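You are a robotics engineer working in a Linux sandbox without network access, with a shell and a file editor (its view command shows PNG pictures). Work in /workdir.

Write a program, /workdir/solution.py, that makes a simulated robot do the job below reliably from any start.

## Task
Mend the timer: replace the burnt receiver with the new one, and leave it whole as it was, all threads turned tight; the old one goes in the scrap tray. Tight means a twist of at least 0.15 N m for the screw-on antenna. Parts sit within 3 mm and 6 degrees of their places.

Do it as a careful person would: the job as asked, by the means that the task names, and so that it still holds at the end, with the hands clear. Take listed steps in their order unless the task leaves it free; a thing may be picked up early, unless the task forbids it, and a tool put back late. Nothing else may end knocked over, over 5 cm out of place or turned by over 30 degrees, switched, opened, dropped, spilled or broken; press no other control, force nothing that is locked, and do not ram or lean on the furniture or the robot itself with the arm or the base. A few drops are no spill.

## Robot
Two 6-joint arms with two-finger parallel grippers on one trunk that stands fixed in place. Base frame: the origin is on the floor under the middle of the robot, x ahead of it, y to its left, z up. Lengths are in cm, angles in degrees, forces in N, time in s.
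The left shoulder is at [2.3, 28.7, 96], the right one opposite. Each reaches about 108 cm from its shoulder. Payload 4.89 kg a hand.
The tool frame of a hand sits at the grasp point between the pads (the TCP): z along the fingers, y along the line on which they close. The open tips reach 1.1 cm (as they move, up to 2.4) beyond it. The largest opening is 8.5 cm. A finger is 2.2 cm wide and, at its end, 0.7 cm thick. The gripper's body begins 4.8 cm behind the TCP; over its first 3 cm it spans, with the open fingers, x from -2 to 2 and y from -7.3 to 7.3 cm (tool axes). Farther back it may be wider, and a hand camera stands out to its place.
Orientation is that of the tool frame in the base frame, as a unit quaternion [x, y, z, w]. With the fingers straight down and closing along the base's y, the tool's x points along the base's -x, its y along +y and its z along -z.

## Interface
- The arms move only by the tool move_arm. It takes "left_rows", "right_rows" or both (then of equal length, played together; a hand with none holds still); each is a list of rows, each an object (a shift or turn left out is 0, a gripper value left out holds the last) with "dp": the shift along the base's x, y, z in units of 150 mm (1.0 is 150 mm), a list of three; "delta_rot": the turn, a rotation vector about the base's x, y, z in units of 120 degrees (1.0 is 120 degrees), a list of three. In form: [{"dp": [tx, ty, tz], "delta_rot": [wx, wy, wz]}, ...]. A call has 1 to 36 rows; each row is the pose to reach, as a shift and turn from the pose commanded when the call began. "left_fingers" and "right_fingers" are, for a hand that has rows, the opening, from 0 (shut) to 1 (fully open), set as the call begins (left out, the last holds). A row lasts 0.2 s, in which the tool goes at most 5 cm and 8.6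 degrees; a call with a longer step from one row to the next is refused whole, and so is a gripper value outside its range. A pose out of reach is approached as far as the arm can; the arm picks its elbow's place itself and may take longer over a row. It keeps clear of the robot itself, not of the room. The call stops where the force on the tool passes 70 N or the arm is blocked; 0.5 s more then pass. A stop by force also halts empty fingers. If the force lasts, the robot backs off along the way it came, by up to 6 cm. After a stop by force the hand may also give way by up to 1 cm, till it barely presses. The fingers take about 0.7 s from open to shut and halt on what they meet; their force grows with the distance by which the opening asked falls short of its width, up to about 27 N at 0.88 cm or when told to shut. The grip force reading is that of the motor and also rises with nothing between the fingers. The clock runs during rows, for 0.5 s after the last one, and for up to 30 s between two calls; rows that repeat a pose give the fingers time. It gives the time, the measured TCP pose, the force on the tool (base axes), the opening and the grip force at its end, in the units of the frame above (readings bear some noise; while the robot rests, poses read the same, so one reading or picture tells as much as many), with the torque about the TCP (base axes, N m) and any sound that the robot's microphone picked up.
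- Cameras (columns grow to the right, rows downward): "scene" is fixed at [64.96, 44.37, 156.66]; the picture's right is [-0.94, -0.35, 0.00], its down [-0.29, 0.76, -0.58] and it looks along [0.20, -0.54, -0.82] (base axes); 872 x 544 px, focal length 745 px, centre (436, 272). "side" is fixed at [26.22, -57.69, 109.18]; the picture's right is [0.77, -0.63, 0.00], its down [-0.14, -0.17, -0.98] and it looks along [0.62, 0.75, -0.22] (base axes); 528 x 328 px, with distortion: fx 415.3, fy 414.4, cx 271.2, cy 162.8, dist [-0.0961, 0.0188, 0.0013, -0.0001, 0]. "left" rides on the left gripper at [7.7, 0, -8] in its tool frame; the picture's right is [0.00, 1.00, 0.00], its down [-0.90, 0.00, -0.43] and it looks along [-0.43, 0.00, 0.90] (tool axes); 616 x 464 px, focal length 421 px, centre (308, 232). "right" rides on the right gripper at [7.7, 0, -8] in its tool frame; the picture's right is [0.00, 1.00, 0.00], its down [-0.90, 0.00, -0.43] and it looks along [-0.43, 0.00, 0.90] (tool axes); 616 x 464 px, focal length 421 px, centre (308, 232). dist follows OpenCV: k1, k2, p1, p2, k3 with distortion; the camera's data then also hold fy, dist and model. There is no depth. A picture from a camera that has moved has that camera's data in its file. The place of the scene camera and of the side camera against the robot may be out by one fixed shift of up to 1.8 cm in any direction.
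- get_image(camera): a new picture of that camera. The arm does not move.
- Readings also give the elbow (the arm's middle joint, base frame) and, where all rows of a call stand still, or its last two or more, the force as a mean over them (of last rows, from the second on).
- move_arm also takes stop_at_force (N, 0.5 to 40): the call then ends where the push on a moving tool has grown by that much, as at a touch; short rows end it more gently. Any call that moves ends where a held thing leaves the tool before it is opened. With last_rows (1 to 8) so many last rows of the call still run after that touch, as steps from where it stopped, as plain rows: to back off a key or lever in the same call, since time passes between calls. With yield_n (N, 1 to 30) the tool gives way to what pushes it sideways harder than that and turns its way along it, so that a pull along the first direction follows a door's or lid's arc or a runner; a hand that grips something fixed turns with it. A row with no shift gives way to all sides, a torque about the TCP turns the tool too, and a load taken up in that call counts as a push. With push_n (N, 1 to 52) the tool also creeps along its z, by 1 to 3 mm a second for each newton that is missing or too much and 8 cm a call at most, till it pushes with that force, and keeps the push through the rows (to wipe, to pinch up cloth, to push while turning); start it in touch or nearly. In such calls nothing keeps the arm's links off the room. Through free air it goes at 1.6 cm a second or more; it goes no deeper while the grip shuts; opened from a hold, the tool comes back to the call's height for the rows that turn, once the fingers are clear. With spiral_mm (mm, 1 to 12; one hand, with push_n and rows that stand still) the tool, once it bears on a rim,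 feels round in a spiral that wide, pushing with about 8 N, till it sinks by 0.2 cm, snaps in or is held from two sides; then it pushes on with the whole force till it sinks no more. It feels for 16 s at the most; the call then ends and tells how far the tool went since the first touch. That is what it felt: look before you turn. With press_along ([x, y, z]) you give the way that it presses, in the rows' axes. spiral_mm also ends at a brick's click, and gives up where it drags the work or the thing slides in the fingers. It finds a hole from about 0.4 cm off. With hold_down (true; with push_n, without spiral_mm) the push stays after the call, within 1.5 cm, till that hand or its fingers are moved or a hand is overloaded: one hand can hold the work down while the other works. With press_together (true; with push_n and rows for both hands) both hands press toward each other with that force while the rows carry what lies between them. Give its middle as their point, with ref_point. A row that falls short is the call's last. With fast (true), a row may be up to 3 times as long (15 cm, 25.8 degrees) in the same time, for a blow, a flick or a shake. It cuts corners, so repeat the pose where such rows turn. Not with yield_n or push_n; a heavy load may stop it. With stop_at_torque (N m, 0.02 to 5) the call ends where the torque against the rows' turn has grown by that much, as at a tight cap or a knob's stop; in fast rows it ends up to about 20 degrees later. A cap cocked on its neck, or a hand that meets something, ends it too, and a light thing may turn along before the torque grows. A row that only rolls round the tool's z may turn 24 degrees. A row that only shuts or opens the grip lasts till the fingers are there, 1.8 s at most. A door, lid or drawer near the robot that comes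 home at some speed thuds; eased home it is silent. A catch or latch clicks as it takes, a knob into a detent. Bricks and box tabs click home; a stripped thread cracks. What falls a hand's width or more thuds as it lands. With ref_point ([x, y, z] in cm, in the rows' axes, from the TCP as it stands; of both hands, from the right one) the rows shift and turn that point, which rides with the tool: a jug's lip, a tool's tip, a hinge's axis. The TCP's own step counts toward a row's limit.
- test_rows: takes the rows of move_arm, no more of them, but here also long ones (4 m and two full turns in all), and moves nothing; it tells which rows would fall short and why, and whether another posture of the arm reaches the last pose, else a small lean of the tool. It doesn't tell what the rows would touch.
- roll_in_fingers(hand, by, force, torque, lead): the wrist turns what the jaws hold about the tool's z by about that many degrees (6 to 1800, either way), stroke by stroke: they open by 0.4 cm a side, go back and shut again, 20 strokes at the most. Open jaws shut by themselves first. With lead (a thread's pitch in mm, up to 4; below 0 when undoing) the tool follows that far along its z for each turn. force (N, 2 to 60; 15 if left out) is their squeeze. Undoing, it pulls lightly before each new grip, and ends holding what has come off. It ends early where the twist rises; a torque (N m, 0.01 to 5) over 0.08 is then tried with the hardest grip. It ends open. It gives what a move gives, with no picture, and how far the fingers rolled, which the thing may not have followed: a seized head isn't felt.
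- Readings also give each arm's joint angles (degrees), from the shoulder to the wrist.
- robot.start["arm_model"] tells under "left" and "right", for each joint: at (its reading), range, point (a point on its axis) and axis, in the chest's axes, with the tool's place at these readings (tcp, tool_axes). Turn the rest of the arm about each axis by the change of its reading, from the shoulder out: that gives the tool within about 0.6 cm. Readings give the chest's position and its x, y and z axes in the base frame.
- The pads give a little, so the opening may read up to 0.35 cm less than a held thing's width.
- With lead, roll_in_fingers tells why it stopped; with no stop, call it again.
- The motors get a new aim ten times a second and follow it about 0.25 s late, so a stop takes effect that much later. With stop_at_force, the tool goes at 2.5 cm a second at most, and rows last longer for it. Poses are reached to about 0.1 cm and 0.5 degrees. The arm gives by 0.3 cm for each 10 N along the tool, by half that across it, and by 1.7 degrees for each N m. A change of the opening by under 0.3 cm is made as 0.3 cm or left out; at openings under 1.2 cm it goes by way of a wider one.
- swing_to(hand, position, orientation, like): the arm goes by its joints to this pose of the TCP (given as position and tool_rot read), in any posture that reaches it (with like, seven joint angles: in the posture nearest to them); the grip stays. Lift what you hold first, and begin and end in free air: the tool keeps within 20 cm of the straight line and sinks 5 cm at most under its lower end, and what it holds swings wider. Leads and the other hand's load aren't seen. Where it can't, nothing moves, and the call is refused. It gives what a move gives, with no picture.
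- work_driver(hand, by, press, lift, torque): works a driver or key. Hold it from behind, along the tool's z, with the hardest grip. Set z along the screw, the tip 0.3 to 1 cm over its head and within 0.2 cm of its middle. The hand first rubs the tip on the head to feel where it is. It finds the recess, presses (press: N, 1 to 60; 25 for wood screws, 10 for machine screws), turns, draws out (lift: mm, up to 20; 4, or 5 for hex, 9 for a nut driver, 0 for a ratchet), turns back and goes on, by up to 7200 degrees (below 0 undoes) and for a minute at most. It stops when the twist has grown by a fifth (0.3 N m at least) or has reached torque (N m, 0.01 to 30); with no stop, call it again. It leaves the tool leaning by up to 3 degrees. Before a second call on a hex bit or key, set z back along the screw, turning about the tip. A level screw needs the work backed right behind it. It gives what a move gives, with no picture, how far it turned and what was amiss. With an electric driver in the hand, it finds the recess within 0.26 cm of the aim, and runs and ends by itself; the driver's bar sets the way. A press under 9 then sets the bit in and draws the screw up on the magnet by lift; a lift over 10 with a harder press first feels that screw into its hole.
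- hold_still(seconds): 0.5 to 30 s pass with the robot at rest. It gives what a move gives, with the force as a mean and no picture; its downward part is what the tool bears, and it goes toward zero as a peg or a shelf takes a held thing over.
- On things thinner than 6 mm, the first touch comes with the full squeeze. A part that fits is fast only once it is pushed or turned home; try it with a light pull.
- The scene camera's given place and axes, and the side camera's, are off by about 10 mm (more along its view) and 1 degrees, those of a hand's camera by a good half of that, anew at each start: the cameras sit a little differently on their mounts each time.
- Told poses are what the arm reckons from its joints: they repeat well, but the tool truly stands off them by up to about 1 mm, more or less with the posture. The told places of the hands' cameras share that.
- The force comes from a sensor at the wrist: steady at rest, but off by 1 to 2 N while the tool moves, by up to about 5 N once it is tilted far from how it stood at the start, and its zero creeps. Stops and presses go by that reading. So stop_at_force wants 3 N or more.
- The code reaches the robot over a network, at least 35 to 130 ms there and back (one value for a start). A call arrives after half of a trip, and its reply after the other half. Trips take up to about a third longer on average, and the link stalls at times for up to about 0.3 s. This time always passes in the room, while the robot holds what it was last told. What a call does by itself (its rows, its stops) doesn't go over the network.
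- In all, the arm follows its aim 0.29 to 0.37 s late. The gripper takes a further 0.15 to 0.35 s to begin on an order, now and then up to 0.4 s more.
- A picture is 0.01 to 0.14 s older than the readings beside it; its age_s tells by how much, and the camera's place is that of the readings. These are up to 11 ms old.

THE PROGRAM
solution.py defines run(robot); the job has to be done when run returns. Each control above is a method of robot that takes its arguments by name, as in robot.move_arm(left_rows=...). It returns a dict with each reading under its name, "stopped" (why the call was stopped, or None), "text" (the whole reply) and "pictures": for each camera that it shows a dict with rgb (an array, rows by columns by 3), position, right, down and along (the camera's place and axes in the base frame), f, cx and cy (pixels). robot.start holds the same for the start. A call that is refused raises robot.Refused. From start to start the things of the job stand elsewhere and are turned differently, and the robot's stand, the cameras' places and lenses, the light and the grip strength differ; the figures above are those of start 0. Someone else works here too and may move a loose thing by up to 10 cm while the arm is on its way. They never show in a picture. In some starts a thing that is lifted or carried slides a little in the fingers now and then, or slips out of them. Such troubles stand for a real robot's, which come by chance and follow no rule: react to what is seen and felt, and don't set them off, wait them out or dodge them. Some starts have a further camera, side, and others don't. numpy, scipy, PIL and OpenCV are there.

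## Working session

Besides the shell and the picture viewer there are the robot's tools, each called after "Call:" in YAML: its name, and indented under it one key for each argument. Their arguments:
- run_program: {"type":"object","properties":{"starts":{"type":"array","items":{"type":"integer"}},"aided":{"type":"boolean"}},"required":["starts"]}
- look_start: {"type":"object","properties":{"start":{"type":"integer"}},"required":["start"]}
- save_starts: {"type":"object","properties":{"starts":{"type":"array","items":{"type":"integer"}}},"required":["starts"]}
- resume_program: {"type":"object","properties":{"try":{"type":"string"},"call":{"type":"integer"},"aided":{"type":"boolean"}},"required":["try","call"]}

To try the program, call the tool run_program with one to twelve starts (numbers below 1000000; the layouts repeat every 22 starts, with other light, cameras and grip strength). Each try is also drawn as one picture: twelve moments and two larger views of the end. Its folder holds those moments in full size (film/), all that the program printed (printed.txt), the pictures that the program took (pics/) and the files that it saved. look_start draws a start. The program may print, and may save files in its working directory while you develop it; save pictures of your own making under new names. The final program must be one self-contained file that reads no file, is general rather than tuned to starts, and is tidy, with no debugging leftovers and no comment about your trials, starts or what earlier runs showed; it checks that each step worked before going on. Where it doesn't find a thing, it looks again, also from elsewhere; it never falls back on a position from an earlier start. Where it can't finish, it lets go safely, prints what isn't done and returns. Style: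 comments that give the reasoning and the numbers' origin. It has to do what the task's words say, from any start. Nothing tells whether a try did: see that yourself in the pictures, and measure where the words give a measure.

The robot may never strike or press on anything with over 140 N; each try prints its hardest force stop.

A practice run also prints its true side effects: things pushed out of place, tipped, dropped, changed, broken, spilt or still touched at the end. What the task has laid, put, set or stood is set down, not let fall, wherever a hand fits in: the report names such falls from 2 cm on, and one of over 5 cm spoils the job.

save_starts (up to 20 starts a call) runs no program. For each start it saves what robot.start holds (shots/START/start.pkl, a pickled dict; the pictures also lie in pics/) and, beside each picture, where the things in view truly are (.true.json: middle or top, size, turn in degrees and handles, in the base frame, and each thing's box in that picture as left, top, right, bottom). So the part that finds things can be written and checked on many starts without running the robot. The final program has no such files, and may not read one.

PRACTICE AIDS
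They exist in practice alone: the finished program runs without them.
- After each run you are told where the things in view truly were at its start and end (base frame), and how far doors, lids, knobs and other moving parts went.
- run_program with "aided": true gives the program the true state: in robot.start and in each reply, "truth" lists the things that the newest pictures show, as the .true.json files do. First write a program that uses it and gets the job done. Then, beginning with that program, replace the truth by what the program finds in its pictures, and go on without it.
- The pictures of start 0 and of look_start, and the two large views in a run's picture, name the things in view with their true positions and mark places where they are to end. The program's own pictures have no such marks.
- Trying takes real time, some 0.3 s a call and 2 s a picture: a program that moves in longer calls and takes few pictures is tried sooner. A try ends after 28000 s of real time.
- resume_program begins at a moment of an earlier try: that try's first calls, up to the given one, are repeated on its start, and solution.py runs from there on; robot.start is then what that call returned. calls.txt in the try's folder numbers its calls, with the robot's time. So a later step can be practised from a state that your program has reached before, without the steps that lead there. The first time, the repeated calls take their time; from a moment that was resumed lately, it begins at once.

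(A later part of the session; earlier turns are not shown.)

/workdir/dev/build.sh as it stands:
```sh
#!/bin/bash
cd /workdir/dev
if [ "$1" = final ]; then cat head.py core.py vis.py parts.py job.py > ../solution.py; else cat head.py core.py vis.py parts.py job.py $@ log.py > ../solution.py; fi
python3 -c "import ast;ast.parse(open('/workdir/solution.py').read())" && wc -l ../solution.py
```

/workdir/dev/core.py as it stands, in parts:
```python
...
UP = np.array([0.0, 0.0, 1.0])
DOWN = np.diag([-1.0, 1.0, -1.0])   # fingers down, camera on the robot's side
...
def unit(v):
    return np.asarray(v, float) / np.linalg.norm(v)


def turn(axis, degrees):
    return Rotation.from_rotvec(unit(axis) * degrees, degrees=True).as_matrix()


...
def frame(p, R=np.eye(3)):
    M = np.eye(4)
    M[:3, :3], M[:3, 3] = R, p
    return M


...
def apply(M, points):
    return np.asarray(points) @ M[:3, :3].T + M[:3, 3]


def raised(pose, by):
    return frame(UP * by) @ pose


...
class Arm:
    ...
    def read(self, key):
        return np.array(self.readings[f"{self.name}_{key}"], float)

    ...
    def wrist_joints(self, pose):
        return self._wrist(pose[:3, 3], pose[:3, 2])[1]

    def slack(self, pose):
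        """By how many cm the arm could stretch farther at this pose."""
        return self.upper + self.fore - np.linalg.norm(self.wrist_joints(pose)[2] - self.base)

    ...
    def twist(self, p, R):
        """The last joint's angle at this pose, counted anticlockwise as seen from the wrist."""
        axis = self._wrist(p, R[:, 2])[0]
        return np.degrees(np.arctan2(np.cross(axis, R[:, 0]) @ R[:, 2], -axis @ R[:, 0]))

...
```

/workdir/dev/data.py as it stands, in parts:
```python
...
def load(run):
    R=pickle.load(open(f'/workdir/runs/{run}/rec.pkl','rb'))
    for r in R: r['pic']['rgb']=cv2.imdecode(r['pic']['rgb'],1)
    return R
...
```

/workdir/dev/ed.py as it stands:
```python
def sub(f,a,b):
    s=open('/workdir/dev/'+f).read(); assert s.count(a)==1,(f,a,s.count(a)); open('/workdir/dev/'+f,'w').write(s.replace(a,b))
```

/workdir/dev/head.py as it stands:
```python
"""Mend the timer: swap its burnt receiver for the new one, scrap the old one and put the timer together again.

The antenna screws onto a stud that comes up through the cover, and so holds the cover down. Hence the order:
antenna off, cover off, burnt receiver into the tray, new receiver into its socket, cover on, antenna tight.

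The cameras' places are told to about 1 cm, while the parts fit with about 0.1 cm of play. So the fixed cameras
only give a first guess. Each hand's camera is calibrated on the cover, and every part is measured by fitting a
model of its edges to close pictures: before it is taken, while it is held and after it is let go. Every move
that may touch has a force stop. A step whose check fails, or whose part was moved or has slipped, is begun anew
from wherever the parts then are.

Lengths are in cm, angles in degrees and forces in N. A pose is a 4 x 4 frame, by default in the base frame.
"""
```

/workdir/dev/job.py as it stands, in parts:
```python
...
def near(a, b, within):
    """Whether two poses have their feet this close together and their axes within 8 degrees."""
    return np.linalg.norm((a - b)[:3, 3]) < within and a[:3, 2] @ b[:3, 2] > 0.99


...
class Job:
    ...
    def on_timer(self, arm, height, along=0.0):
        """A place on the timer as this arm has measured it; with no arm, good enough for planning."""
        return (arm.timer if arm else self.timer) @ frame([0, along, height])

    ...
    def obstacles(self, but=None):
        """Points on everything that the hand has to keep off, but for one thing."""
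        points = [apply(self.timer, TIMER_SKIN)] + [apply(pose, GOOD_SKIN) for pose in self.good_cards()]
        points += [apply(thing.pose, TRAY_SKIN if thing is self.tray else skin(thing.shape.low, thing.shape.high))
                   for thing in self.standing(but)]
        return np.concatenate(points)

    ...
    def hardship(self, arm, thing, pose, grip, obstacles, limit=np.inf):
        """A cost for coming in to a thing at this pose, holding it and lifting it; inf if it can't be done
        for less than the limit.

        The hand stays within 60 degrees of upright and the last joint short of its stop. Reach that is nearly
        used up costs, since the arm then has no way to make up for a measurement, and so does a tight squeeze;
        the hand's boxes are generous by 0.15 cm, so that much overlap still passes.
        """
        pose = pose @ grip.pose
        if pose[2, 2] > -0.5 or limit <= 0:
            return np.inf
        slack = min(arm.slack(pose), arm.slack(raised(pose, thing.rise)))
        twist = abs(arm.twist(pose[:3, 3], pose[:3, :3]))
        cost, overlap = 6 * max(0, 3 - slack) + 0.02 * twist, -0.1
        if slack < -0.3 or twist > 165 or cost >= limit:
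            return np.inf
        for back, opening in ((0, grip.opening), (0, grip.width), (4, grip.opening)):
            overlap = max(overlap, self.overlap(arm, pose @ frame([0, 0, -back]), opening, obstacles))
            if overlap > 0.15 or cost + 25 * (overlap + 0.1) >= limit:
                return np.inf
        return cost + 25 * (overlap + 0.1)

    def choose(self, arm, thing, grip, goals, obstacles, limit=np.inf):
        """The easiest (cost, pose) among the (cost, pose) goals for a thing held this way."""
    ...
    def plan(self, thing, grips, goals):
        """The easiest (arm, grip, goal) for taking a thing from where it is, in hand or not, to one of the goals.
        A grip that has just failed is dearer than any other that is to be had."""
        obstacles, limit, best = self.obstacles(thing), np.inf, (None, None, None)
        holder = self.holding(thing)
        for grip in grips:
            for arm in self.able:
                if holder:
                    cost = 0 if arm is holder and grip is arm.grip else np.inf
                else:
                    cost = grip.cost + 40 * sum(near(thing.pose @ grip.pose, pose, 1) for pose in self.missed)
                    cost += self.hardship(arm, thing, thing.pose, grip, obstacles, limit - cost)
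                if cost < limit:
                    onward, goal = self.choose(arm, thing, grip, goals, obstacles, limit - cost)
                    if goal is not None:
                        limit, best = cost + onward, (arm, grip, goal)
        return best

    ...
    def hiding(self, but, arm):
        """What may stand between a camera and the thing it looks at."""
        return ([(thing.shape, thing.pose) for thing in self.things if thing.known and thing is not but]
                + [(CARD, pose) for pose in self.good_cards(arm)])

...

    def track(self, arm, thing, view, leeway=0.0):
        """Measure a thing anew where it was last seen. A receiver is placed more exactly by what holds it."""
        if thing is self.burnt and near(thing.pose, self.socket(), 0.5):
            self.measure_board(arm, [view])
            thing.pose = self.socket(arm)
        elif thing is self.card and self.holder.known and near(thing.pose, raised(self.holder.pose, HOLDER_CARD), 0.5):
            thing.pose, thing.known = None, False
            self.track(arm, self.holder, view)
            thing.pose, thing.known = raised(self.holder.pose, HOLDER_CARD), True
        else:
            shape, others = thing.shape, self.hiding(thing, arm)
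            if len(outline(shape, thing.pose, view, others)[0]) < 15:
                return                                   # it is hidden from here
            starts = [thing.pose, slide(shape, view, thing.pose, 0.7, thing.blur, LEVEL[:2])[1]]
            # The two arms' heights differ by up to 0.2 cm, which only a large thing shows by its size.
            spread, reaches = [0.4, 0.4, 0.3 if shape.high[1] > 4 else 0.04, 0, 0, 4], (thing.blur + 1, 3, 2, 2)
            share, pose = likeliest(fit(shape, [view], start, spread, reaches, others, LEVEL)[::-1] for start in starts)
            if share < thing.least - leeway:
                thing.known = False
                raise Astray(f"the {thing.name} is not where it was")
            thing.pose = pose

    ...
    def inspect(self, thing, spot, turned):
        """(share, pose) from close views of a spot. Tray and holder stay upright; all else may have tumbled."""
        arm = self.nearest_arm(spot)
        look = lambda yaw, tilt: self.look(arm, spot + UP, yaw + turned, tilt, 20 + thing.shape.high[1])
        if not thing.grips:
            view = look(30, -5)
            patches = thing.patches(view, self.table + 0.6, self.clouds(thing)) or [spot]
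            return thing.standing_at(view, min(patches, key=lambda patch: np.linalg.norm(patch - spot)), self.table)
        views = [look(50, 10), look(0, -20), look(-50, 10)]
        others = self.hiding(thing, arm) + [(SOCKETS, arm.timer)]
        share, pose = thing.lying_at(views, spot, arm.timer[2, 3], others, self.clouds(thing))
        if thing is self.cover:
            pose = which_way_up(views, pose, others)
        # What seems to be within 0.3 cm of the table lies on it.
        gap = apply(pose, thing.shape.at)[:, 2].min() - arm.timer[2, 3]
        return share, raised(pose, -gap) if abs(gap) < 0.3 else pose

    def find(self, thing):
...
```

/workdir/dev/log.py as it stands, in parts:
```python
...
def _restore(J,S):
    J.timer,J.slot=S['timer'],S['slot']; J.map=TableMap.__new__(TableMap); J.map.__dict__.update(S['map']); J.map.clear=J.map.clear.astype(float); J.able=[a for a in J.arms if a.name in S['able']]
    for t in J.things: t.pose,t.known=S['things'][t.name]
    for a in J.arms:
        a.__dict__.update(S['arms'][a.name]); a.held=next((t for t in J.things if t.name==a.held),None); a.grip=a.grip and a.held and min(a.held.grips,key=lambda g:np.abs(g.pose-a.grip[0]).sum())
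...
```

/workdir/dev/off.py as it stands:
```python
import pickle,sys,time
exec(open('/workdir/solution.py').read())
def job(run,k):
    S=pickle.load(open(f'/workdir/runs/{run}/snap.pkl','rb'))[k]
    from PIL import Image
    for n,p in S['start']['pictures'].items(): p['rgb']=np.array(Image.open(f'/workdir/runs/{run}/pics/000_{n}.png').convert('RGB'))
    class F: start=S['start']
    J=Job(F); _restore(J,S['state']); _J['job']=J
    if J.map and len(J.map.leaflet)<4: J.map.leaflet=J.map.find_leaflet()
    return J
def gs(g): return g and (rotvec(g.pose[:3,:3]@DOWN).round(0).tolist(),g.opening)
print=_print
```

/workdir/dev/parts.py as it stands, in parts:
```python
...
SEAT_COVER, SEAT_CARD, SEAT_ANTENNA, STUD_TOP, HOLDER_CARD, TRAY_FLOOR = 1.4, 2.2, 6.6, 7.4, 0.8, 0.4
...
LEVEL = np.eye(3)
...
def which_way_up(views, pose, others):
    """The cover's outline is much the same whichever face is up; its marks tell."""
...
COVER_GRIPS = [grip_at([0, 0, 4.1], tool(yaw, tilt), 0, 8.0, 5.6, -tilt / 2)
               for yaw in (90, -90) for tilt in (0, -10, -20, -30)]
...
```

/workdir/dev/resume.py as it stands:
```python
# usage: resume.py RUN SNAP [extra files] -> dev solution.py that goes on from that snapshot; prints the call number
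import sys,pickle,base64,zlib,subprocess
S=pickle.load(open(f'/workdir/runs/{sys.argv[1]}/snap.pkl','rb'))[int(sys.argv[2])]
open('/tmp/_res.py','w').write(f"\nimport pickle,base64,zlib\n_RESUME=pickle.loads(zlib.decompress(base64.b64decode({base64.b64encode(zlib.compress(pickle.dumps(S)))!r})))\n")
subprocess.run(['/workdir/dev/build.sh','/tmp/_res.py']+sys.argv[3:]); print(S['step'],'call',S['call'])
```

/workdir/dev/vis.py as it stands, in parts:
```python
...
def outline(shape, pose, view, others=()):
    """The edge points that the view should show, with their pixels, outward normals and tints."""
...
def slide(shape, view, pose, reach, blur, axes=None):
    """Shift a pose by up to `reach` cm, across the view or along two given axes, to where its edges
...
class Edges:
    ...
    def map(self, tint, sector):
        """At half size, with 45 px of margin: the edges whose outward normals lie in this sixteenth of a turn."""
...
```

```bash
cd /workdir/runs/048_start125 && tail -12 calls.txt | cut -c1-400; cd /workdir/dev; ./build.sh; cat > /tmp/x.py <<'EOF'
exec(open('off.py').read())
import pickle
S=pickle.load(open('/workdir/runs/048_start125/snap.pkl','rb'))[1]
J=job('045_start125',8); _restore(J,S['state'])
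cover=J.cover
goals=[(30*k,J.on_timer(None,SEAT_COVER)@frame([0,0,0],turn(UP,180*k))) for k in (0,1)]
obst=J.obstacles(cover)
for g in COVER_GRIPS:
    for A in J.arms:
        c=J.hardship(A,cover,cover.pose,g,obst); o=J.choose(A,cover,g,goals,obst)[0]
        P=cover.pose@g.pose
        if np.isfinite(c): print(A.name,gs(g),round(c,1),round(o,1),P[:3,3],P[:3,2],A.wrist_joints(P).round(0).tolist(),A.twist(P[:3,3],P[:3,:3]))
A=J.arms[0]; print(A.aim_p,A.aim_R[:,2],A.wrist_joints(A.aim).round(0),A.slack(A.aim))
EOF
python3 /tmp/x.py
```

```text
189 365.7 s move_arm
190 365.8 s get_image
191 369.8 s move_arm
192 374.9 s move_arm
193 375.9 s move_arm
194 376.9 s move_arm
195 378.0 s move_arm
196 379.0 s move_arm
197 380.1 s move_arm
198 381.1 s move_arm
199 382.1 s move_arm
200 387.2 s move_arm
1950 ../solution.py
left ([-24.0, 24.0, 88.0], 8.0) 1.4 1.8 [77.6   1.04 81.84] [ 0.62  0.61 -0.5 ] [[63.0, -14.0, 94.0], [55.0, -8.0, 91.0], [62.0, 3.0, 91.0]] 69.42232908795098
right ([-24.0, 24.0, 88.0], 8.0) 0.3 inf [77.6   1.04 81.84] [ 0.62  0.61 -0.5 ] [[63.0, -14.0, 94.0], [57.0, -15.0, 86.0], [61.0, -28.0, 86.0]] 16.248930095064978
[70.85  0.03 96.46] [ 0.59  0.59 -0.55] [[ 56. -14. 110.]
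 [ 49.  -8. 108.]
 [ 57.   2. 108.]] 16.128017085987366
```

```bash
cd /workdir/runs/048_start125 && ls film && python3 -c "
from PIL import Image
import glob
fs=sorted(glob.glob('film/*.png'))
a=Image.open('film.png'); print(a.size); a.crop((640,400,1280,600)).resize((1280,400)).save('/tmp/a.png')"
```

```text
00_307s.png
01_307s.png
02_324s.png
03_324s.png
04_342s.png
05_342s.png
06_362s.png
07_362s.png
08_382s.png
09_382s.png
10_387s.png
11_387s.png
(1280, 1000)
```

View /workdir/runs/048_start125/film/09_382s.png

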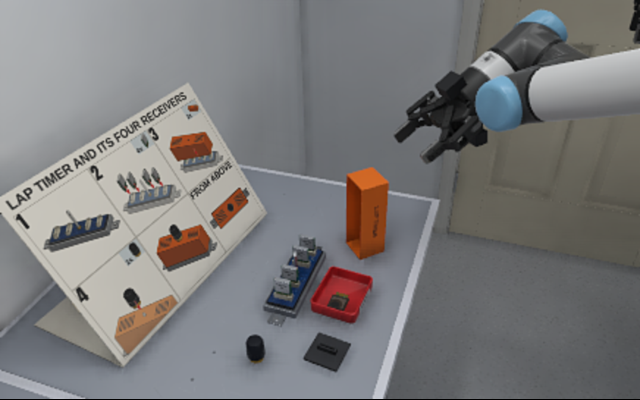

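```bash
cd /workdir/dev; grep -h "does not get over\|did not get where" ../runs/0[2-4]*/log.txt | grep '!!' | sort | uniq -c
```

```text
      7   !! cover_on Astray the left hand does not get over the cover share 0.00
      1   !! cover_on Astray the left hand does not get over the cover share 1.00
```

```bash
cd /workdir/dev && python3 - <<'EOF'
from ed import sub
sub('job.py','''        The hand stays within 60 degrees of upright and the last joint short of its stop. Reach that is nearly
        used up costs, since the arm then has no way to make up for a measurement, and so does a tight squeeze;
        the hand's boxes are generous by 0.15 cm, so that much overlap still passes.
        """
        pose = pose @ grip.pose
        if pose[2, 2] > -0.5 or limit <= 0:
            return np.inf
''','''        The hand stays within 60 degrees of upright, 40 off its own wrist, and the last joint short of its stop.
        Reach that is nearly used up costs, since the arm then has no way to make up for a measurement, and so does
        a tight squeeze; the hand's boxes are generous by 0.15 cm, so that much overlap still passes.
        """
        pose = pose @ grip.pose
        if pose[2, 2] > -0.5 or limit <= 0 or arm.fold(pose) < 40:
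            return np.inf
''')
sub('core.py','''    def slack(self, pose):
''','''    def fold(self, pose):
        """The angle between the fingers and the wrist's inner link; under about 34 degrees the arm meets itself."""
        _, outer, inner = self.wrist_joints(pose)
        return np.degrees(np.arccos(np.clip(unit(inner - outer) @ pose[:3, 2], -1, 1)))

    def slack(self, pose):
''')
sub('job.py','''        A grip that has just failed is dearer than any other that is to be had."""''',
'''        A grip that has just failed is dearer than any other that is to be had, and after three times ruled out."""''')
sub('job.py','''                    cost = grip.cost + 40 * sum(near(thing.pose @ grip.pose, pose, 1) for pose in self.missed)
''','''                    misses = sum(near(thing.pose @ grip.pose, pose, 1) for pose in self.missed)
                    cost = grip.cost + 40 * misses if misses < 3 else np.inf
''')
EOF
./build.sh; cat >> /tmp/x.py <<'EOF'
print('fold at stop',A.fold(A.aim), 'upright',A.fold(frame([80,0,85],DOWN)))
EOF
python3 /tmp/x.py; python3 resume.py 045_start125 8
```

```text
1956 ../solution.py
right ([-24.0, 24.0, 88.0], 8.0) 0.3 inf [77.6   1.04 81.84] [ 0.62  0.61 -0.5 ] [[63.0, -14.0, 94.0], [57.0, -15.0, 86.0], [61.0, -28.0, 86.0]] 16.248930095064978
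[70.85  0.03 96.46] [ 0.59  0.59 -0.55] [[ 56. -14. 110.]
 [ 49.  -8. 108.]
 [ 57.   2. 108.]] 16.128017085987366
fold at stop 34.283549584626996 upright 90.0
1959 ../solution.py
cover_on call 166
```

Call:
resume_program:
  try: "045_start125"
  call: 166
  aided: true

```text
start 125: the program ran to its end; ended at 640 s after 146 calls; force stops 0; side effects: none; picture: runs/049_start125/film.png
truly, at the start (base frame, cm): timer cover middle [87.5, 15.0, 78.0], turned -90.0 degrees; receiver middle [77.6, 27.8, 76.7], turned -96.0 degrees; screw-on antenna middle [87.5, 15.0, 82.6], turned -90.0 degrees; scrap tray top [78.7, 16.3, 74.4], turned -94.0 degrees; card holder middle [77.6, 27.8, 74.7], turned -96.0 degrees; knurled nut middle [77.0, 57.7, 74.6], turned -90.0 degrees
truly, at the end (base frame, cm): timer cover middle [87.5, 15.0, 78.0], turned 90.0 degrees; screw-on antenna middle [87.5, 15.0, 82.6], turned 77.0 degrees; burnt receiver middle [78.8, 17.7, 74.8], turned -92.0 degrees; scrap tray top [78.7, 16.3, 74.4], turned -94.0 degrees
['cover_on Astray the cover slipped out share 1.00', 'track Astray the antenna is not where it was share 0.43'] ['The timer is mended.']
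```

```bash
cd /workdir/dev && grep -A32 "STEP antenna_on" ../runs/049_start125/log.txt | cut -c1-200 | head -36; grep -c "" ../runs/049_start125/log.txt; grep "RESULT" ../runs/049_start125/log.txt
```

```text
STEP antenna_on [] snap 2 call 231
    l #232 t473.7 n6 {'left_fingers': 0.54} p[87.77 32.14 85.  ] e[ 0.01  0.08 -0.05] F[-0.8 -0.3 -0.1] Mz0.01 w4.61  
   pic 22
   track antenna at [87.73 32.07 76.  ] yaw -90.2 tilt 0.0 ERR [0.23 0.07 0.  ] dyaw -21.2 truetilt 0 share 0.72 0.0s
    l #234 t475.3 n3  p[87.8  32.13 82.26] e[0.07 0.06 0.01] F[-0.5  0.4  0.3] Mz-0.01 w4.61  
   pic 23
   track antenna at [87.78 32.08 76.  ] yaw -90.4 tilt 0.0 ERR [0.28 0.08 0.  ] dyaw -21.4 truetilt 0 share 0.58 0.0s
    l #236 t478.7 n9 {'top_at_force': 5} p[87.75 32.08 76.66] e[0.03 0.06 0.01] F[-0.6 -0.3  0.5] Mz-0.01 w4.61  
   pic 24
  !! track Astray the antenna is not where it was share 0.43
    l #238 t480.7 n5  p[87.71 32.07 82.23] e[-0.01  0.04 -0.02] F[-0.6  0.  -0.2] Mz0.01 w4.61  
PRINT Again, since the antenna is not where it was.
STEP antenna_on [] snap 3 call 238
STEP find ['antenna'] snap 3 call 238
    l #239 t482.0 n2  p[87.66 32.06 85.03] e[-0.06  0.03 -0.02] F[-0.3  0.1 -0.1] Mz0.0 w4.61  
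    l #240 t483.6 n4 {'left_fingers': 1.0} p[87.75 32.18 96.7 ] e[ 0.03 -0.01  0.03] F[-0.4 -0.6 -0.6] Mz-0.01 w8.52  
   pic 25
    l #242 t486.4 n9 {'left_fingers': 1.0} p[86.63 30.63 87.86] e[0.02 0.02 0.05] F[-0.5  0.2  0.7] Mz-0.01 w8.52  
   pic 26
    l #244 t489.2 n9 {'left_fingers': 1.0} p[90.21 32.31 87.76] e[0.02 0.03 0.03] F[-0.5  0.1 -0.9] Mz0.01 w8.52  
   pic 27
    l #246 t491.9 n9 {'left_fingers': 1.0} p[86.7  33.57 87.82] e[0.   0.06 0.01] F[-0.6  0.8  0.6] Mz-0.01 w8.52  
   pic 28
   inspect antenna spot [87.87 32.02 75.45] -> share 0.84 at [87.54 32.06 76.24] z [ 0. -0.  1.] share 0.84 9.9s
   find antenna at [87.54 32.06 76.23] yaw 140.2 tilt 0.3 ERR [0.04 0.06 0.23] dyaw 29.2 truetilt 0 share 0.84 10.0s
    l #248 t504.6 n9 {'left_fingers': 0.54} p[87.55 32.11 85.1 ] e[-0.02  0.07  0.05] F[-0.4  0.4  0.6] Mz0.01 w4.61  
   pic 29
   track antenna at [87.61 32.09 76.23] yaw 139.9 tilt 0.3 ERR [0.11 0.09 0.23] dyaw 28.9 truetilt 0 share 0.85 0.0s
    l #250 t506.2 n3  p[87.6  32.12 82.45] e[-0.04  0.05 -0.03] F[-0.2  0.4  0.3] Mz0.02 w4.61  
   pic 30
   track antenna at [87.57 32.07 76.24] yaw 139.8 tilt 0.3 ERR [0.07 0.07 0.24] dyaw 28.8 truetilt 0 share 0.87 0.0s
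    l #252 t509.6 n8 {'top_at_force': 5} p[87.65 32.05 76.88] e[ 0.04  0.04 -0.04] F[-0.2  0.3  0.7] Mz0.01 w4.61  
   pic 31
   track antenna at [87.62 32.07 76.24] yaw 139.5 tilt 0.3 ERR [0.12 0.07 0.24] dyaw 28.5 truetilt 0 share 0.79 0.0s
    l #254 t512.1 n1 {'left_fingers': 0.0} p[87.65 32.05 76.88] e[ 0.04  0.04 -0.04] F[-0.3  0.4  0.6] Mz0.0 w2.76  
   take left hold [0.03 0.   0.63] grip [  -0.   -0. -135.] 4.6 share 0.00 0.0s
193
   cover_on RESULT cover at [87.51 15.11 78.19] yaw -0.4 tilt 0.2 ERR [0.01 0.11 0.19] dyaw -0.4 truetilt 0 share 1.00 15.0s
   antenna_on RESULT antenna at [87.54 15.03 82.74] yaw 134.9 tilt 0.2 ERR [0.04 0.03 0.14] dyaw -32.1 truetilt 0 share 0.87 10.9s
```

```bash
cd /workdir/dev && python3 - <<'EOF'
from ed import sub
sub('job.py','''    def track(self, arm, thing, view, leeway=0.0):
''','''    def grounded(self, arm, thing, pose):
        """What seems to be within 0.3 cm of the table lies on it, at the height that this arm has measured."""
        gap = min(apply(pose, thing.shape.at)[:, 2].min(), pose[2, 3]) - arm.timer[2, 3]
        return raised(pose, -gap) if abs(gap) < 0.3 else pose

    def track(self, arm, thing, view, leeway=0.0):
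''')
sub('job.py','''            shape, others = thing.shape, self.hiding(thing, arm)
            if len(outline(shape, thing.pose, view, others)[0]) < 15:
                return                                   # it is hidden from here
            starts = [thing.pose, slide(shape, view, thing.pose, 0.7, thing.blur, LEVEL[:2])[1]]
            # The two arms' heights differ by up to 0.2 cm, which only a large thing shows by its size.
''','''            shape, others, pose = thing.shape, self.hiding(thing, arm), self.grounded(arm, thing, thing.pose)
            if len(outline(shape, pose, view, others)[0]) < 15:
                return                                   # it is hidden from here
            starts = [pose, slide(shape, view, pose, 0.7, thing.blur, LEVEL[:2])[1]]
            # Only a large thing shows by its size how high it is.
''')
sub('job.py','''        if thing is self.cover:
            pose = which_way_up(views, pose, others)
        # What seems to be within 0.3 cm of the table lies on it.
        gap = apply(pose, thing.shape.at)[:, 2].min() - arm.timer[2, 3]
        return share, raised(pose, -gap) if abs(gap) < 0.3 else pose
''','''        if thing is self.cover:
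            pose = which_way_up(views, pose, others)
        return share, self.grounded(arm, thing, pose)
''')
EOF
./build.sh; cat audit.py | head -30
```

```text
1959 ../solution.py
import re,glob,sys,numpy as np
for f in sorted(glob.glob('/workdir/runs/'+sys.argv[1]+'/log.txt')):
    step='';rows=[]
    for l in open(f):
        if l.startswith('STEP'): step=l.split()[1]
        m=re.match(r'\s+([lr]) #(\d+) t(\S+) n(\d+) (\{.*\})? ?p\[(.*?)\] e\[(.*?)\] F\[(.*?)\] Mz(\S+) w(\S+) ?(.*)',l)
        if m: rows.append((step,m[5] or '',np.array(m[7].split(),float),np.array(m[8].split(),float),float(m[9]),m[11],int(m[4])))
    a=[r for r in rows if r[0]=='antenna_on']
    k=max([i for i,r in enumerate(a) if 'torque grew' in r[5]],default=0)
    tw=[]
    for r in a[k+1:]:
        if r[6]==1 and not r[1]: tw.append(r[4])
        elif tw: break
    print(f.split('/')[-2],'twist',tw,'stops',sum('torque grew' in r[5] for r in a),'| maxF',{s:round(max(np.linalg.norm(r[3]) for r in rows if r[0]==s)) for s in ('antenna_off','cover_off','burnt_out','new_in','cover_on','antenna_on') if any(r[0]==s for r in rows)}.values(),'press',[r[0][:5] for r in rows if 'push_n' in r[1]])
```

Call:
run_program:
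  starts: [128,28813,130,131,132,133,134,135,136,137,138,146]
  aided: true

```text
start 128: the program ran to its end; ended at 444 s after 226 calls; force stops 0; side effects: none; picture: runs/050_start128/film.png
truly, at the start (base frame, cm): timer cover middle [87.5, 0.0, 78.0], turned -90.0 degrees; receiver middle [81.1, 20.1, 76.7], turned -56.0 degrees; screw-on antenna middle [87.5, 0.0, 82.6], turned -90.0 degrees; scrap tray top [77.7, 2.1, 74.4], turned -67.0 degrees; card holder middle [81.1, 20.1, 74.7], turned -56.0 degrees; scrap tray middle [77.7, 2.1, 75.2], turned -67.0 degrees; knurled nut middle [77.0, 42.7, 74.6], turned -90.0 degrees; knurled nut middle [77.0, 48.3, 74.6], turned -90.0 degrees; contact board middle [85.5, 45.5, 74.8], turned -96.0 degrees
truly, at the end (base frame, cm): timer cover middle [87.5, 0.0, 78.0], turned -90.0 degrees; receiver middle [87.5, -2.6, 78.1], turned -90.0 degrees; screw-on antenna middle [87.5, 0.0, 82.6], turned -43.0 degrees; burnt receiver middle [77.5, 2.3, 74.8], turned -64.0 degrees; scrap tray top [77.7, 2.1, 74.4], turned -67.0 degrees
[] ['The timer is mended.']

start 28813: the program ran to its end; ended at 388 s after 211 calls; force stops 0; side effects: none; picture: runs/050_start28813/film.png
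truly, at the start (base frame, cm): timer cover middle [87.5, 15.0, 78.0], turned -90.0 degrees; receiver middle [77.5, 27.8, 76.7], turned -96.0 degrees; screw-on antenna middle [87.5, 15.0, 82.6], turned -90.0 degrees; scrap tray top [78.7, 16.3, 74.4], turned -94.0 degrees; card holder middle [77.5, 27.8, 74.7], turned -96.0 degrees
truly, at the end (base frame, cm): timer cover middle [87.5, 15.0, 78.0], turned -90.0 degrees; receiver middle [87.5, 12.4, 78.1], turned -90.0 degrees; screw-on antenna middle [87.5, 15.0, 82.6], turned -16.0 degrees; burnt receiver middle [78.7, 15.1, 74.8], turned -97.0 degrees; scrap tray top [78.7, 16.3, 74.4], turned -94.0 degrees
[] ['The timer is mended.']

start 130: the program ran to its end; ended at 443 s after 225 calls; force stops 0; side effects: none; picture: runs/050_start130/film.png
truly, at the start (base frame, cm): timer cover middle [77.5, 15.0, 78.0], turned -90.0 degrees; receiver middle [82.0, 35.9, 76.7], turned -92.0 degrees; screw-on antenna middle [77.5, 15.0, 82.6], turned -90.0 degrees; scrap tray top [77.0, -4.0, 74.4], turned -90.0 degrees; card holder middle [82.0, 35.9, 74.7], turned -92.0 degrees; knurled nut middle [67.0, 57.7, 74.6], turned -90.0 degrees; scrap tray middle [77.0, -4.0, 75.2], turned -90.0 degrees; knurled nut middle [67.0, 63.3, 74.6], turned -90.0 degrees; contact board middle [75.5, 60.5, 74.8], turned -96.0 degrees; cell spacer middle [86.0, 60.5, 74.6], turned -86.0 degrees
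truly, at the end (base frame, cm): timer cover middle [77.5, 15.0, 78.0], turned -90.0 degrees; receiver middle [77.5, 12.4, 78.1], turned -90.0 degrees; screw-on antenna middle [77.5, 15.0, 82.6], turned -19.0 degrees; burnt receiver middle [76.5, -4.9, 74.8], turned -117.0 degrees; scrap tray top [77.0, -4.0, 74.4], turned -90.0 degrees
[] ['The timer is mended.']

start 131: the program ran to its end; ended at 410 s after 225 calls; force stops 0; side effects: none; picture: runs/050_start131/film.png
truly, at the start (base frame, cm): timer cover middle [87.5, 5.0, 78.0], turned -90.0 degrees; receiver middle [77.6, 16.1, 76.7], turned -85.0 degrees; screw-on antenna middle [87.5, 5.0, 82.6], turned -90.0 degrees; scrap tray top [87.0, -14.0, 74.4], turned -90.0 degrees; knurled nut middle [77.0, 47.7, 74.6], turned -90.0 degrees; card holder middle [77.6, 16.1, 74.7], turned -85.0 degrees; knurled nut middle [77.0, 53.3, 74.6], turned -90.0 degrees; contact board middle [85.5, 50.5, 74.8], turned -96.0 degrees; scrap tray middle [87.0, -14.0, 75.2], turned -90.0 degrees
truly, at the end (base frame, cm): timer cover middle [87.5, 5.0, 78.0], turned -90.0 degrees; receiver middle [87.5, 2.4, 78.1], turned -90.0 degrees; screw-on antenna middle [87.5, 5.0, 82.6], turned -15.0 degrees; burnt receiver middle [86.4, -14.9, 74.8], turned -118.0 degrees; scrap tray top [87.0, -14.0, 74.4], turned -90.0 degrees
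[] ['The timer is mended.']

start 132: the program ran to its end; ended at 446 s after 228 calls; force stops 0; side effects: none; picture: runs/050_start132/film.png
truly, at the start (base frame, cm): timer cover middle [82.5, 0.0, 78.0], turned -90.0 degrees; receiver middle [74.1, 18.4, 76.7], turned -75.0 degrees; screw-on antenna middle [82.5, 0.0, 82.6], turned -90.0 degrees; scrap tray top [82.0, -19.0, 74.4], turned -90.0 degrees; scrap tray middle [82.0, -19.0, 75.2], turned -90.0 degrees; card holder middle [74.1, 18.4, 74.7], turned -75.0 degrees
truly, at the end (base frame, cm): timer cover middle [82.5, 0.0, 78.0], turned -90.0 degrees; receiver middle [82.5, -2.6, 78.1], turned -90.0 degrees; screw-on antenna middle [82.5, 0.0, 82.6], turned -42.0 degrees; burnt receiver middle [83.0, -17.2, 74.8], turned -117.0 degrees; scrap tray top [82.0, -19.0, 74.4], turned -90.0 degrees
[] ['The timer is mended.']

start 133: the program ran to its end; ended at 436 s after 228 calls; force stops 0; side effects: none; picture: runs/050_start133/film.png
truly, at the start (base frame, cm): timer cover middle [77.5, 0.0, 78.0], turned -90.0 degrees; receiver middle [74.6, 16.3, 76.7], turned -80.0 degrees; screw-on antenna middle [77.5, 0.0, 82.6], turned -90.0 degrees; scrap tray top [83.1, -14.0, 74.4], turned 170.0 degrees; card holder middle [74.6, 16.3, 74.7], turned -80.0 degrees; knurled nut middle [67.0, 42.7, 74.6], turned -90.0 degrees; knurled nut middle [67.0, 48.3, 74.6], turned -90.0 degrees; contact board middle [75.5, 45.5, 74.8], turned -96.0 degrees
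truly, at the end (base frame, cm): timer cover middle [77.5, 0.0, 78.0], turned -90.0 degrees; receiver middle [77.5, 5.8, 78.1], turned -90.0 degrees; receiver middle [77.5, -2.6, 78.1], turned -90.0 degrees; screw-on antenna middle [77.5, 0.0, 82.6], turned -114.0 degrees; burnt receiver middle [84.1, -13.8, 74.8], turned -90.0 degrees; scrap tray top [83.1, -14.0, 74.4], turned 170.0 degrees; knurled nut middle [67.0, 42.7, 74.6], turned -90.0 degrees
[] ['The timer is mended.']

start 134: the program ran to its end; ended at 466 s after 240 calls; force stops 0; side effects: none; picture: runs/050_start134/film.png
truly, at the start (base frame, cm): timer cover middle [87.5, -5.0, 78.0], turned -90.0 degrees; receiver middle [79.9, 8.9, 76.7], turned -95.0 degrees; screw-on antenna middle [87.5, -5.0, 82.6], turned -90.0 degrees; scrap tray top [87.0, -24.0, 74.4], turned -90.0 degrees; scrap tray middle [87.0, -24.0, 75.2], turned -90.0 degrees; card holder middle [79.9, 8.9, 74.7], turned -95.0 degrees
truly, at the end (base frame, cm): timer cover middle [87.5, -5.0, 78.0], turned -90.0 degrees; receiver middle [87.5, 0.8, 78.1], turned -90.0 degrees; receiver middle [87.5, -2.4, 78.1], turned -90.0 degrees; receiver middle [87.5, -7.6, 78.1], turned -90.0 degrees; receiver middle [87.5, -10.8, 78.1], turned -90.0 degrees; screw-on antenna middle [87.5, -5.0, 82.6], turned -47.0 degrees; burnt receiver middle [86.9, -24.9, 74.8], turned -152.0 degrees; scrap tray top [87.0, -24.0, 74.4], turned -90.0 degrees
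['track Astray the cover is not where it was share 0.15'] ['The timer is mended.']

start 135: the program ran to its end; ended at 448 s after 225 calls; force stops 0; side effects: none; picture: runs/050_start135/film.png
truly, at the start (base frame, cm): timer cover middle [82.5, 10.0, 78.0], turned -90.0 degrees; receiver middle [82.4, 26.2, 76.7], turned -94.0 degrees; screw-on antenna middle [82.5, 10.0, 82.6], turned -90.0 degrees; scrap tray top [78.3, -4.8, 74.4], turned 158.0 degrees; scrap tray middle [78.3, -4.8, 75.2], turned 158.0 degrees; card holder middle [82.4, 26.2, 74.7], turned -94.0 degrees
truly, at the end (base frame, cm): timer cover middle [82.5, 10.0, 78.0], turned -90.0 degrees; receiver middle [82.5, 7.4, 78.1], turned -90.0 degrees; screw-on antenna middle [82.5, 10.0, 82.6], turned -15.0 degrees; burnt receiver middle [77.5, -6.4, 74.8], turned -126.0 degrees; scrap tray top [78.3, -4.8, 74.4], turned 158.0 degrees
[] ['The timer is mended.']

start 136: the program ran to its end; ended at 440 s after 227 calls; force stops 0; side effects: none; picture: runs/050_start136/film.png
truly, at the start (base frame, cm): timer cover middle [87.5, 5.0, 78.0], turned -90.0 degrees; receiver middle [76.0, 24.9, 76.7], turned -78.0 degrees; screw-on antenna middle [87.5, 5.0, 82.6], turned -90.0 degrees; scrap tray top [87.0, -14.0, 74.4], turned -90.0 degrees; card holder middle [76.0, 24.9, 74.7], turned -78.0 degrees
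truly, at the end (base frame, cm): timer cover middle [87.6, 4.9, 78.0], turned -90.0 degrees; receiver middle [87.5, 2.4, 78.1], turned -90.0 degrees; screw-on antenna middle [87.5, 5.0, 82.6], turned -21.0 degrees; burnt receiver middle [87.4, -13.1, 74.8], turned -116.0 degrees; scrap tray top [87.0, -14.0, 74.4], turned -90.0 degrees
[] ['The timer is mended.']

start 137: the program ran to its end; ended at 435 s after 228 calls; force stops 0; side effects: none; picture: runs/050_start137/film.png
truly, at the start (base frame, cm): timer cover middle [77.5, 0.0, 78.0], turned -90.0 degrees; receiver middle [64.7, 12.8, 76.7], turned -60.0 degrees; screw-on antenna middle [77.5, 0.0, 82.6], turned -90.0 degrees; scrap tray top [77.0, -19.0, 74.4], turned -90.0 degrees; card holder middle [64.7, 12.8, 74.7], turned -60.0 degrees; knurled nut middle [67.0, 42.7, 74.6], turned -90.0 degrees; knurled nut middle [67.0, 48.3, 74.6], turned -90.0 degrees; scrap tray middle [77.0, -19.0, 75.2], turned -90.0 degrees; contact board middle [75.5, 45.5, 74.8], turned -96.0 degrees
truly, at the end (base frame, cm): timer cover middle [77.5, 0.0, 78.0], turned -90.0 degrees; receiver middle [77.5, -2.6, 78.1], turned -90.0 degrees; screw-on antenna middle [77.5, 0.0, 82.6], turned -7.0 degrees; burnt receiver middle [77.9, -17.4, 74.8], turned -117.0 degrees; scrap tray top [77.0, -19.0, 74.4], turned -90.0 degrees; knurled nut middle [67.0, 42.7, 74.6], turned -90.0 degrees
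[] ['The timer is mended.']

start 138: the program ran to its end; ended at 418 s after 224 calls; force stops 0; side effects: none; picture: runs/050_start138/film.png
truly, at the start (base frame, cm): timer cover middle [82.5, 5.0, 78.0], turned -90.0 degrees; receiver middle [69.9, 23.9, 76.7], turned -111.0 degrees; screw-on antenna middle [82.5, 5.0, 82.6], turned -90.0 degrees; scrap tray top [82.0, -14.0, 74.4], turned -90.0 degrees; scrap tray middle [82.0, -14.0, 75.2], turned -90.0 degrees; card holder middle [69.9, 23.9, 74.7], turned -111.0 degrees
truly, at the end (base frame, cm): timer cover middle [82.6, 5.0, 78.0], turned -90.0 degrees; receiver middle [82.5, 2.4, 78.1], turned -90.0 degrees; screw-on antenna middle [82.5, 5.0, 82.6], turned -11.0 degrees; burnt receiver middle [82.0, -14.1, 74.8], turned -126.0 degrees; scrap tray top [82.0, -14.0, 74.4], turned -90.0 degrees
[] ['The timer is mended.']

start 146: the program ran to its end; ended at 405 s after 214 calls; force stops 0; side effects: none; picture: runs/050_start146/film.png
truly, at the start (base frame, cm): timer cover middle [69.0, -47.7, 78.0], turned -135.0 degrees; receiver middle [73.4, -32.3, 76.7], turned -129.0 degrees; screw-on antenna middle [69.0, -47.7, 82.6], turned -135.0 degrees; scrap tray top [59.6, -42.3, 74.4], turned 92.0 degrees; lap timer leaflet middle [78.2, -61.7, 87.3], turned -129.0 degrees; scrap tray middle [59.6, -42.3, 75.2], turned 92.0 degrees; card holder middle [73.4, -32.3, 74.7], turned -129.0 degrees
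truly, at the end (base frame, cm): timer cover middle [68.9, -47.7, 78.0], turned -135.0 degrees; receiver middle [67.1, -49.6, 78.1], turned -135.0 degrees; screw-on antenna middle [69.0, -47.7, 82.6], turned -108.0 degrees; burnt receiver middle [59.6, -42.4, 74.8], turned -120.0 degrees; scrap tray top [59.6, -42.3, 74.4], turned 92.0 degrees; scrap tray middle [59.6, -42.3, 75.2], turned 92.0 degrees
[] ['The timer is mended.']
```

```bash
cd /workdir/dev && python3 audit.py '050_*' | cut -c1-220; cat > errs.py <<'EOF'
import re,glob,sys,numpy as np,collections
np.set_printoptions(precision=2,suppress=True,linewidth=200)
for pat in sys.argv[1:]:
    D=collections.defaultdict(list)
    for f in glob.glob(f'/workdir/runs/{pat}/log.txt'):
        for l in open(f):
            m=re.match(r'\s+(track|measure_hold)(?: hold \[.*?\])? (.*?) at .*ERR \[(.*?)\] dyaw (\S+) .* share (\S+)',l)
            if m: D[m[1],m[2]].append([*map(float,m[3].split()),float(m[5])])
    print(pat)
    for k,v in sorted(D.items()):
        v=np.array(v); print(f'  {k[0]:13}{k[1]:15} n{len(v):3} rms',np.sqrt((v[:,:3]**2).mean(0)),'max',abs(v[:,:3]).max(0),'share',np.percentile(v[:,3],[0,5,50]))
EOF
python3 errs.py '041_*' '050_*'; grep -B8 -A12 '!!' ../runs/050_start134/log.txt | grep -v "pic " | cut -c1-170
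```

```text
050_start128 twist [0.19, 0.2, 0.25, 0.29, 0.37] stops 1 | maxF dict_values([8, 3, 10, 3, 12]) press ['new_i']
050_start130 twist [0.16, 0.18, 0.21, 0.28, 0.31, 0.35] stops 1 | maxF dict_values([10, 2, 10, 3, 8]) press ['new_i']
050_start131 twist [0.18, 0.2, 0.28, 0.26, 0.34] stops 1 | maxF dict_values([7, 2, 11, 2, 6]) press ['new_i']
050_start132 twist [0.15, 0.13, 0.21, 0.23, 0.29, 0.37] stops 1 | maxF dict_values([8, 2, 10, 1, 8]) press ['new_i']
050_start133 twist [0.03, 0.21, 0.24, 0.2, 0.21, 0.38, 0.39] stops 1 | maxF dict_values([6, 1, 11, 1, 7]) press ['new_i', 'anten']
050_start134 twist [0.14, 0.16, 0.17, 0.24, 0.22, 0.37, 0.36] stops 1 | maxF dict_values([8, 1, 11, 1, 8]) press ['new_i']
050_start135 twist [0.14, 0.16, 0.17, 0.21, 0.34, 0.34] stops 1 | maxF dict_values([9, 2, 9, 2, 8]) press ['new_i']
050_start136 twist [0.17, 0.15, 0.24, 0.28, 0.24, 0.35, 0.41] stops 1 | maxF dict_values([7, 3, 9, 2, 8]) press ['new_i']
050_start137 twist [0.08, 0.02, 0.02, 0.11, 0.21, 0.25, 0.36] stops 1 | maxF dict_values([8, 2, 10, 1, 8]) press ['new_i']
050_start138 twist [0.22, 0.19, 0.32, 0.37] stops 1 | maxF dict_values([8, 2, 10, 2, 6]) press ['new_i']
050_start146 twist [0.19, 0.12, 0.22, 0.32, 0.38] stops 1 | maxF dict_values([9, 1, 11, 3, 8]) press ['new_i']
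050_start28813 twist [0.21, 0.25, 0.29, 0.31] stops 1 | maxF dict_values([8, 2, 9, 1, 8]) press ['new_i']
041_*
  measure_hold antenna         n 36 rms [0.06 0.04 0.12] max [0.11 0.11 0.25] share [0.4  0.46 0.69]
  measure_hold burnt receiver  n 12 rms [0.06 0.08 0.13] max [0.09 0.14 0.23] share [0.52 0.54 0.65]
  measure_hold cover           n 36 rms [0.05 0.07 0.11] max [0.11 0.15 0.23] share [0.68 0.68 1.  ]
  measure_hold new receiver    n 36 rms [0.05 0.06 0.09] max [0.1  0.16 0.14] share [0.62 0.73 0.88]
  track        antenna         n 60 rms [0.06 0.05 0.12] max [0.1  0.13 0.17] share [0.61 0.71 0.85]
  track        burnt receiver  n 24 rms [0.05 0.06 0.08] max [0.12 0.13 0.14] share [0.61 0.62 0.81]
  track        cover           n 63 rms [0.04 0.05 0.11] max [0.1  0.12 0.19] share [0.93 0.99 1.  ]
  track        holder          n 48 rms [0.04 0.03 0.1 ] max [0.1  0.08 0.15] share [0.88 0.94 0.96]
  track        new receiver    n 36 rms [0.04 0.04 0.05] max [0.1  0.08 0.09] share [0.88 0.93 0.96]
  track        scrap tray      n 24 rms [0.05 0.08 0.07] max [0.12 0.16 0.18] share [0.73 0.75 0.86]
050_*
  measure_hold antenna         n 36 rms [0.07 0.04 0.1 ] max [0.19 0.08 0.26] share [0.46 0.5  0.69]
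  measure_hold burnt receiver  n 12 rms [0.04 0.06 0.11] max [0.07 0.1  0.19] share [0.56 0.57 0.64]
  measure_hold cover           n 37 rms [0.04 0.07 0.08] max [0.09 0.14 0.2 ] share [0.7  0.71 0.92]
  measure_hold new receiver    n 36 rms [0.04 0.05 0.06] max [0.09 0.12 0.15] share [0.62 0.69 0.86]
  track        antenna         n 60 rms [0.05 0.05 0.09] max [0.11 0.16 0.16] share [0.66 0.74 0.83]
  track        burnt receiver  n 24 rms [0.04 0.06 0.07] max [0.09 0.11 0.15] share [0.57 0.6  0.8 ]
  track        cover           n 61 rms [0.04 0.05 0.08] max [0.11 0.11 0.18] share [0.96 0.99 1.  ]
  track        holder          n 48 rms [0.04 0.05 0.08] max [0.09 0.15 0.18] share [0.93 0.93 0.95]
  track        new receiver    n 36 rms [0.04 0.05 0.05] max [0.09 0.15 0.09] share [0.93 0.93 0.95]
  track        scrap tray      n 24 rms [0.05 0.07 0.05] max [0.1  0.14 0.14] share [0.72 0.75 0.85]
   new_in RESULT new receiver at [87.57 -7.62 78.11] yaw -179.9 tilt 0.2 ERR [ 0.07 -0.02  0.01] dyaw 0.1 truetilt 0 share 0.96 1.0s
STEP cover_on [] snap 6 call 142
    l #143 t262.1 n18  p[ 36.05  41.89 102.74] e[ 0.05 -0.11 -0.15] F[-0.5 -0.1  0.4] Mz0.0 w8.48  
    r #144 t266.8 n20 {'ight_fingers': 0.94} p[76.46 -8.17 85.22] e[-0.03  0.03 -0.06] F[-0.1 -0.2  0.3] Mz0.0 w8.04  
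   track cover at [76.51 -7.05 76.66] yaw -0.3 tilt 0.0 ERR [ 0.01 -0.05  0.06] dyaw -0.3 truetilt 0 share 1.00 0.0s
    r #146 t270.8 n10 {'top_at_force': 5} p[76.47 -7.02 78.14] e[-0.07  0.07 -0.08] F[ 0.5 -0.1  0.7] Mz0.01 w8.04  
  !! track Astray the cover is not where it was share 0.15
    r #148 t272.8 n6  p[76.5  -8.27 84.75] e[-0.01  0.01 -0.06] F[0.4 0.  0.3] Mz-0.02 w8.04  
PRINT Again, since the cover is not where it was.
STEP cover_on [] snap 7 call 148
STEP find ['cover'] snap 7 call 148
    r #149 t273.7 n1  p[76.49 -8.27 85.18] e[-0.02  0.01 -0.1 ] F[0.1 0.1 0. ] Mz-0.03 w8.04  
    r #150 t277.5 n15 {'ight_fingers': 1.0} p[77.06 -7.24 95.73] e[-0.06  0.01 -0.11] F[ 0.4 -0.4  1.3] Mz-0.01 w8.52  
    r #152 t280.1 n9 {'ight_fingers': 1.0} p[ 73.08 -21.15  92.53] e[-0.06  0.03 -0.07] F[0.3 0.1 0.1] Mz0.0 w8.52  
    r #154 t282.7 n9 {'ight_fingers': 1.0} p[ 79.88 -17.37  92.94] e[-0.05  0.03 -0.  ] F[ 0.5 -0.6  1.9] Mz-0.01 w8.52  
    r #156 t285.4 n9 {'ight_fingers': 1.0} p[ 72.82 -13.53  92.53] e[-0.05  0.01 -0.07] F[ 0.8 -0.2 -0.2] Mz-0.01 w8.52  
```

```bash
cd /workdir/dev && for f in head core vis parts job; do cp $f.py ${f}_v9.py; done; ./build.sh final && cp ../solution.py solution_v9.py; awk 'length>120' ../solution.py | wc -l; python3 -m pyflakes ../solution.py 2>&1 | head; grep -n "open(\|pickle\|truth\|_log\|import " ../solution.py; grep -n -i "start [0-9]\|trial\|earlier run" ../solution.py; ls ../runs | sed 's/.*start//' | sort -n | uniq | awk '$1>=300 && $1<=400' | wc -l
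```

```text
1866 ../solution.py
0
python3.13: No module named pyflakes
14:from collections import namedtuple
15:from contextlib import suppress
16:from itertools import product
18:import cv2
19:import numpy as np
20:from scipy import ndimage
21:from scipy.optimize import least_squares
22:from scipy.spatial import cKDTree
23:from scipy.spatial.transform import Rotation
1518:            # The tips start 0.3 cm behind it and 0.2 cm over the table.
0
```

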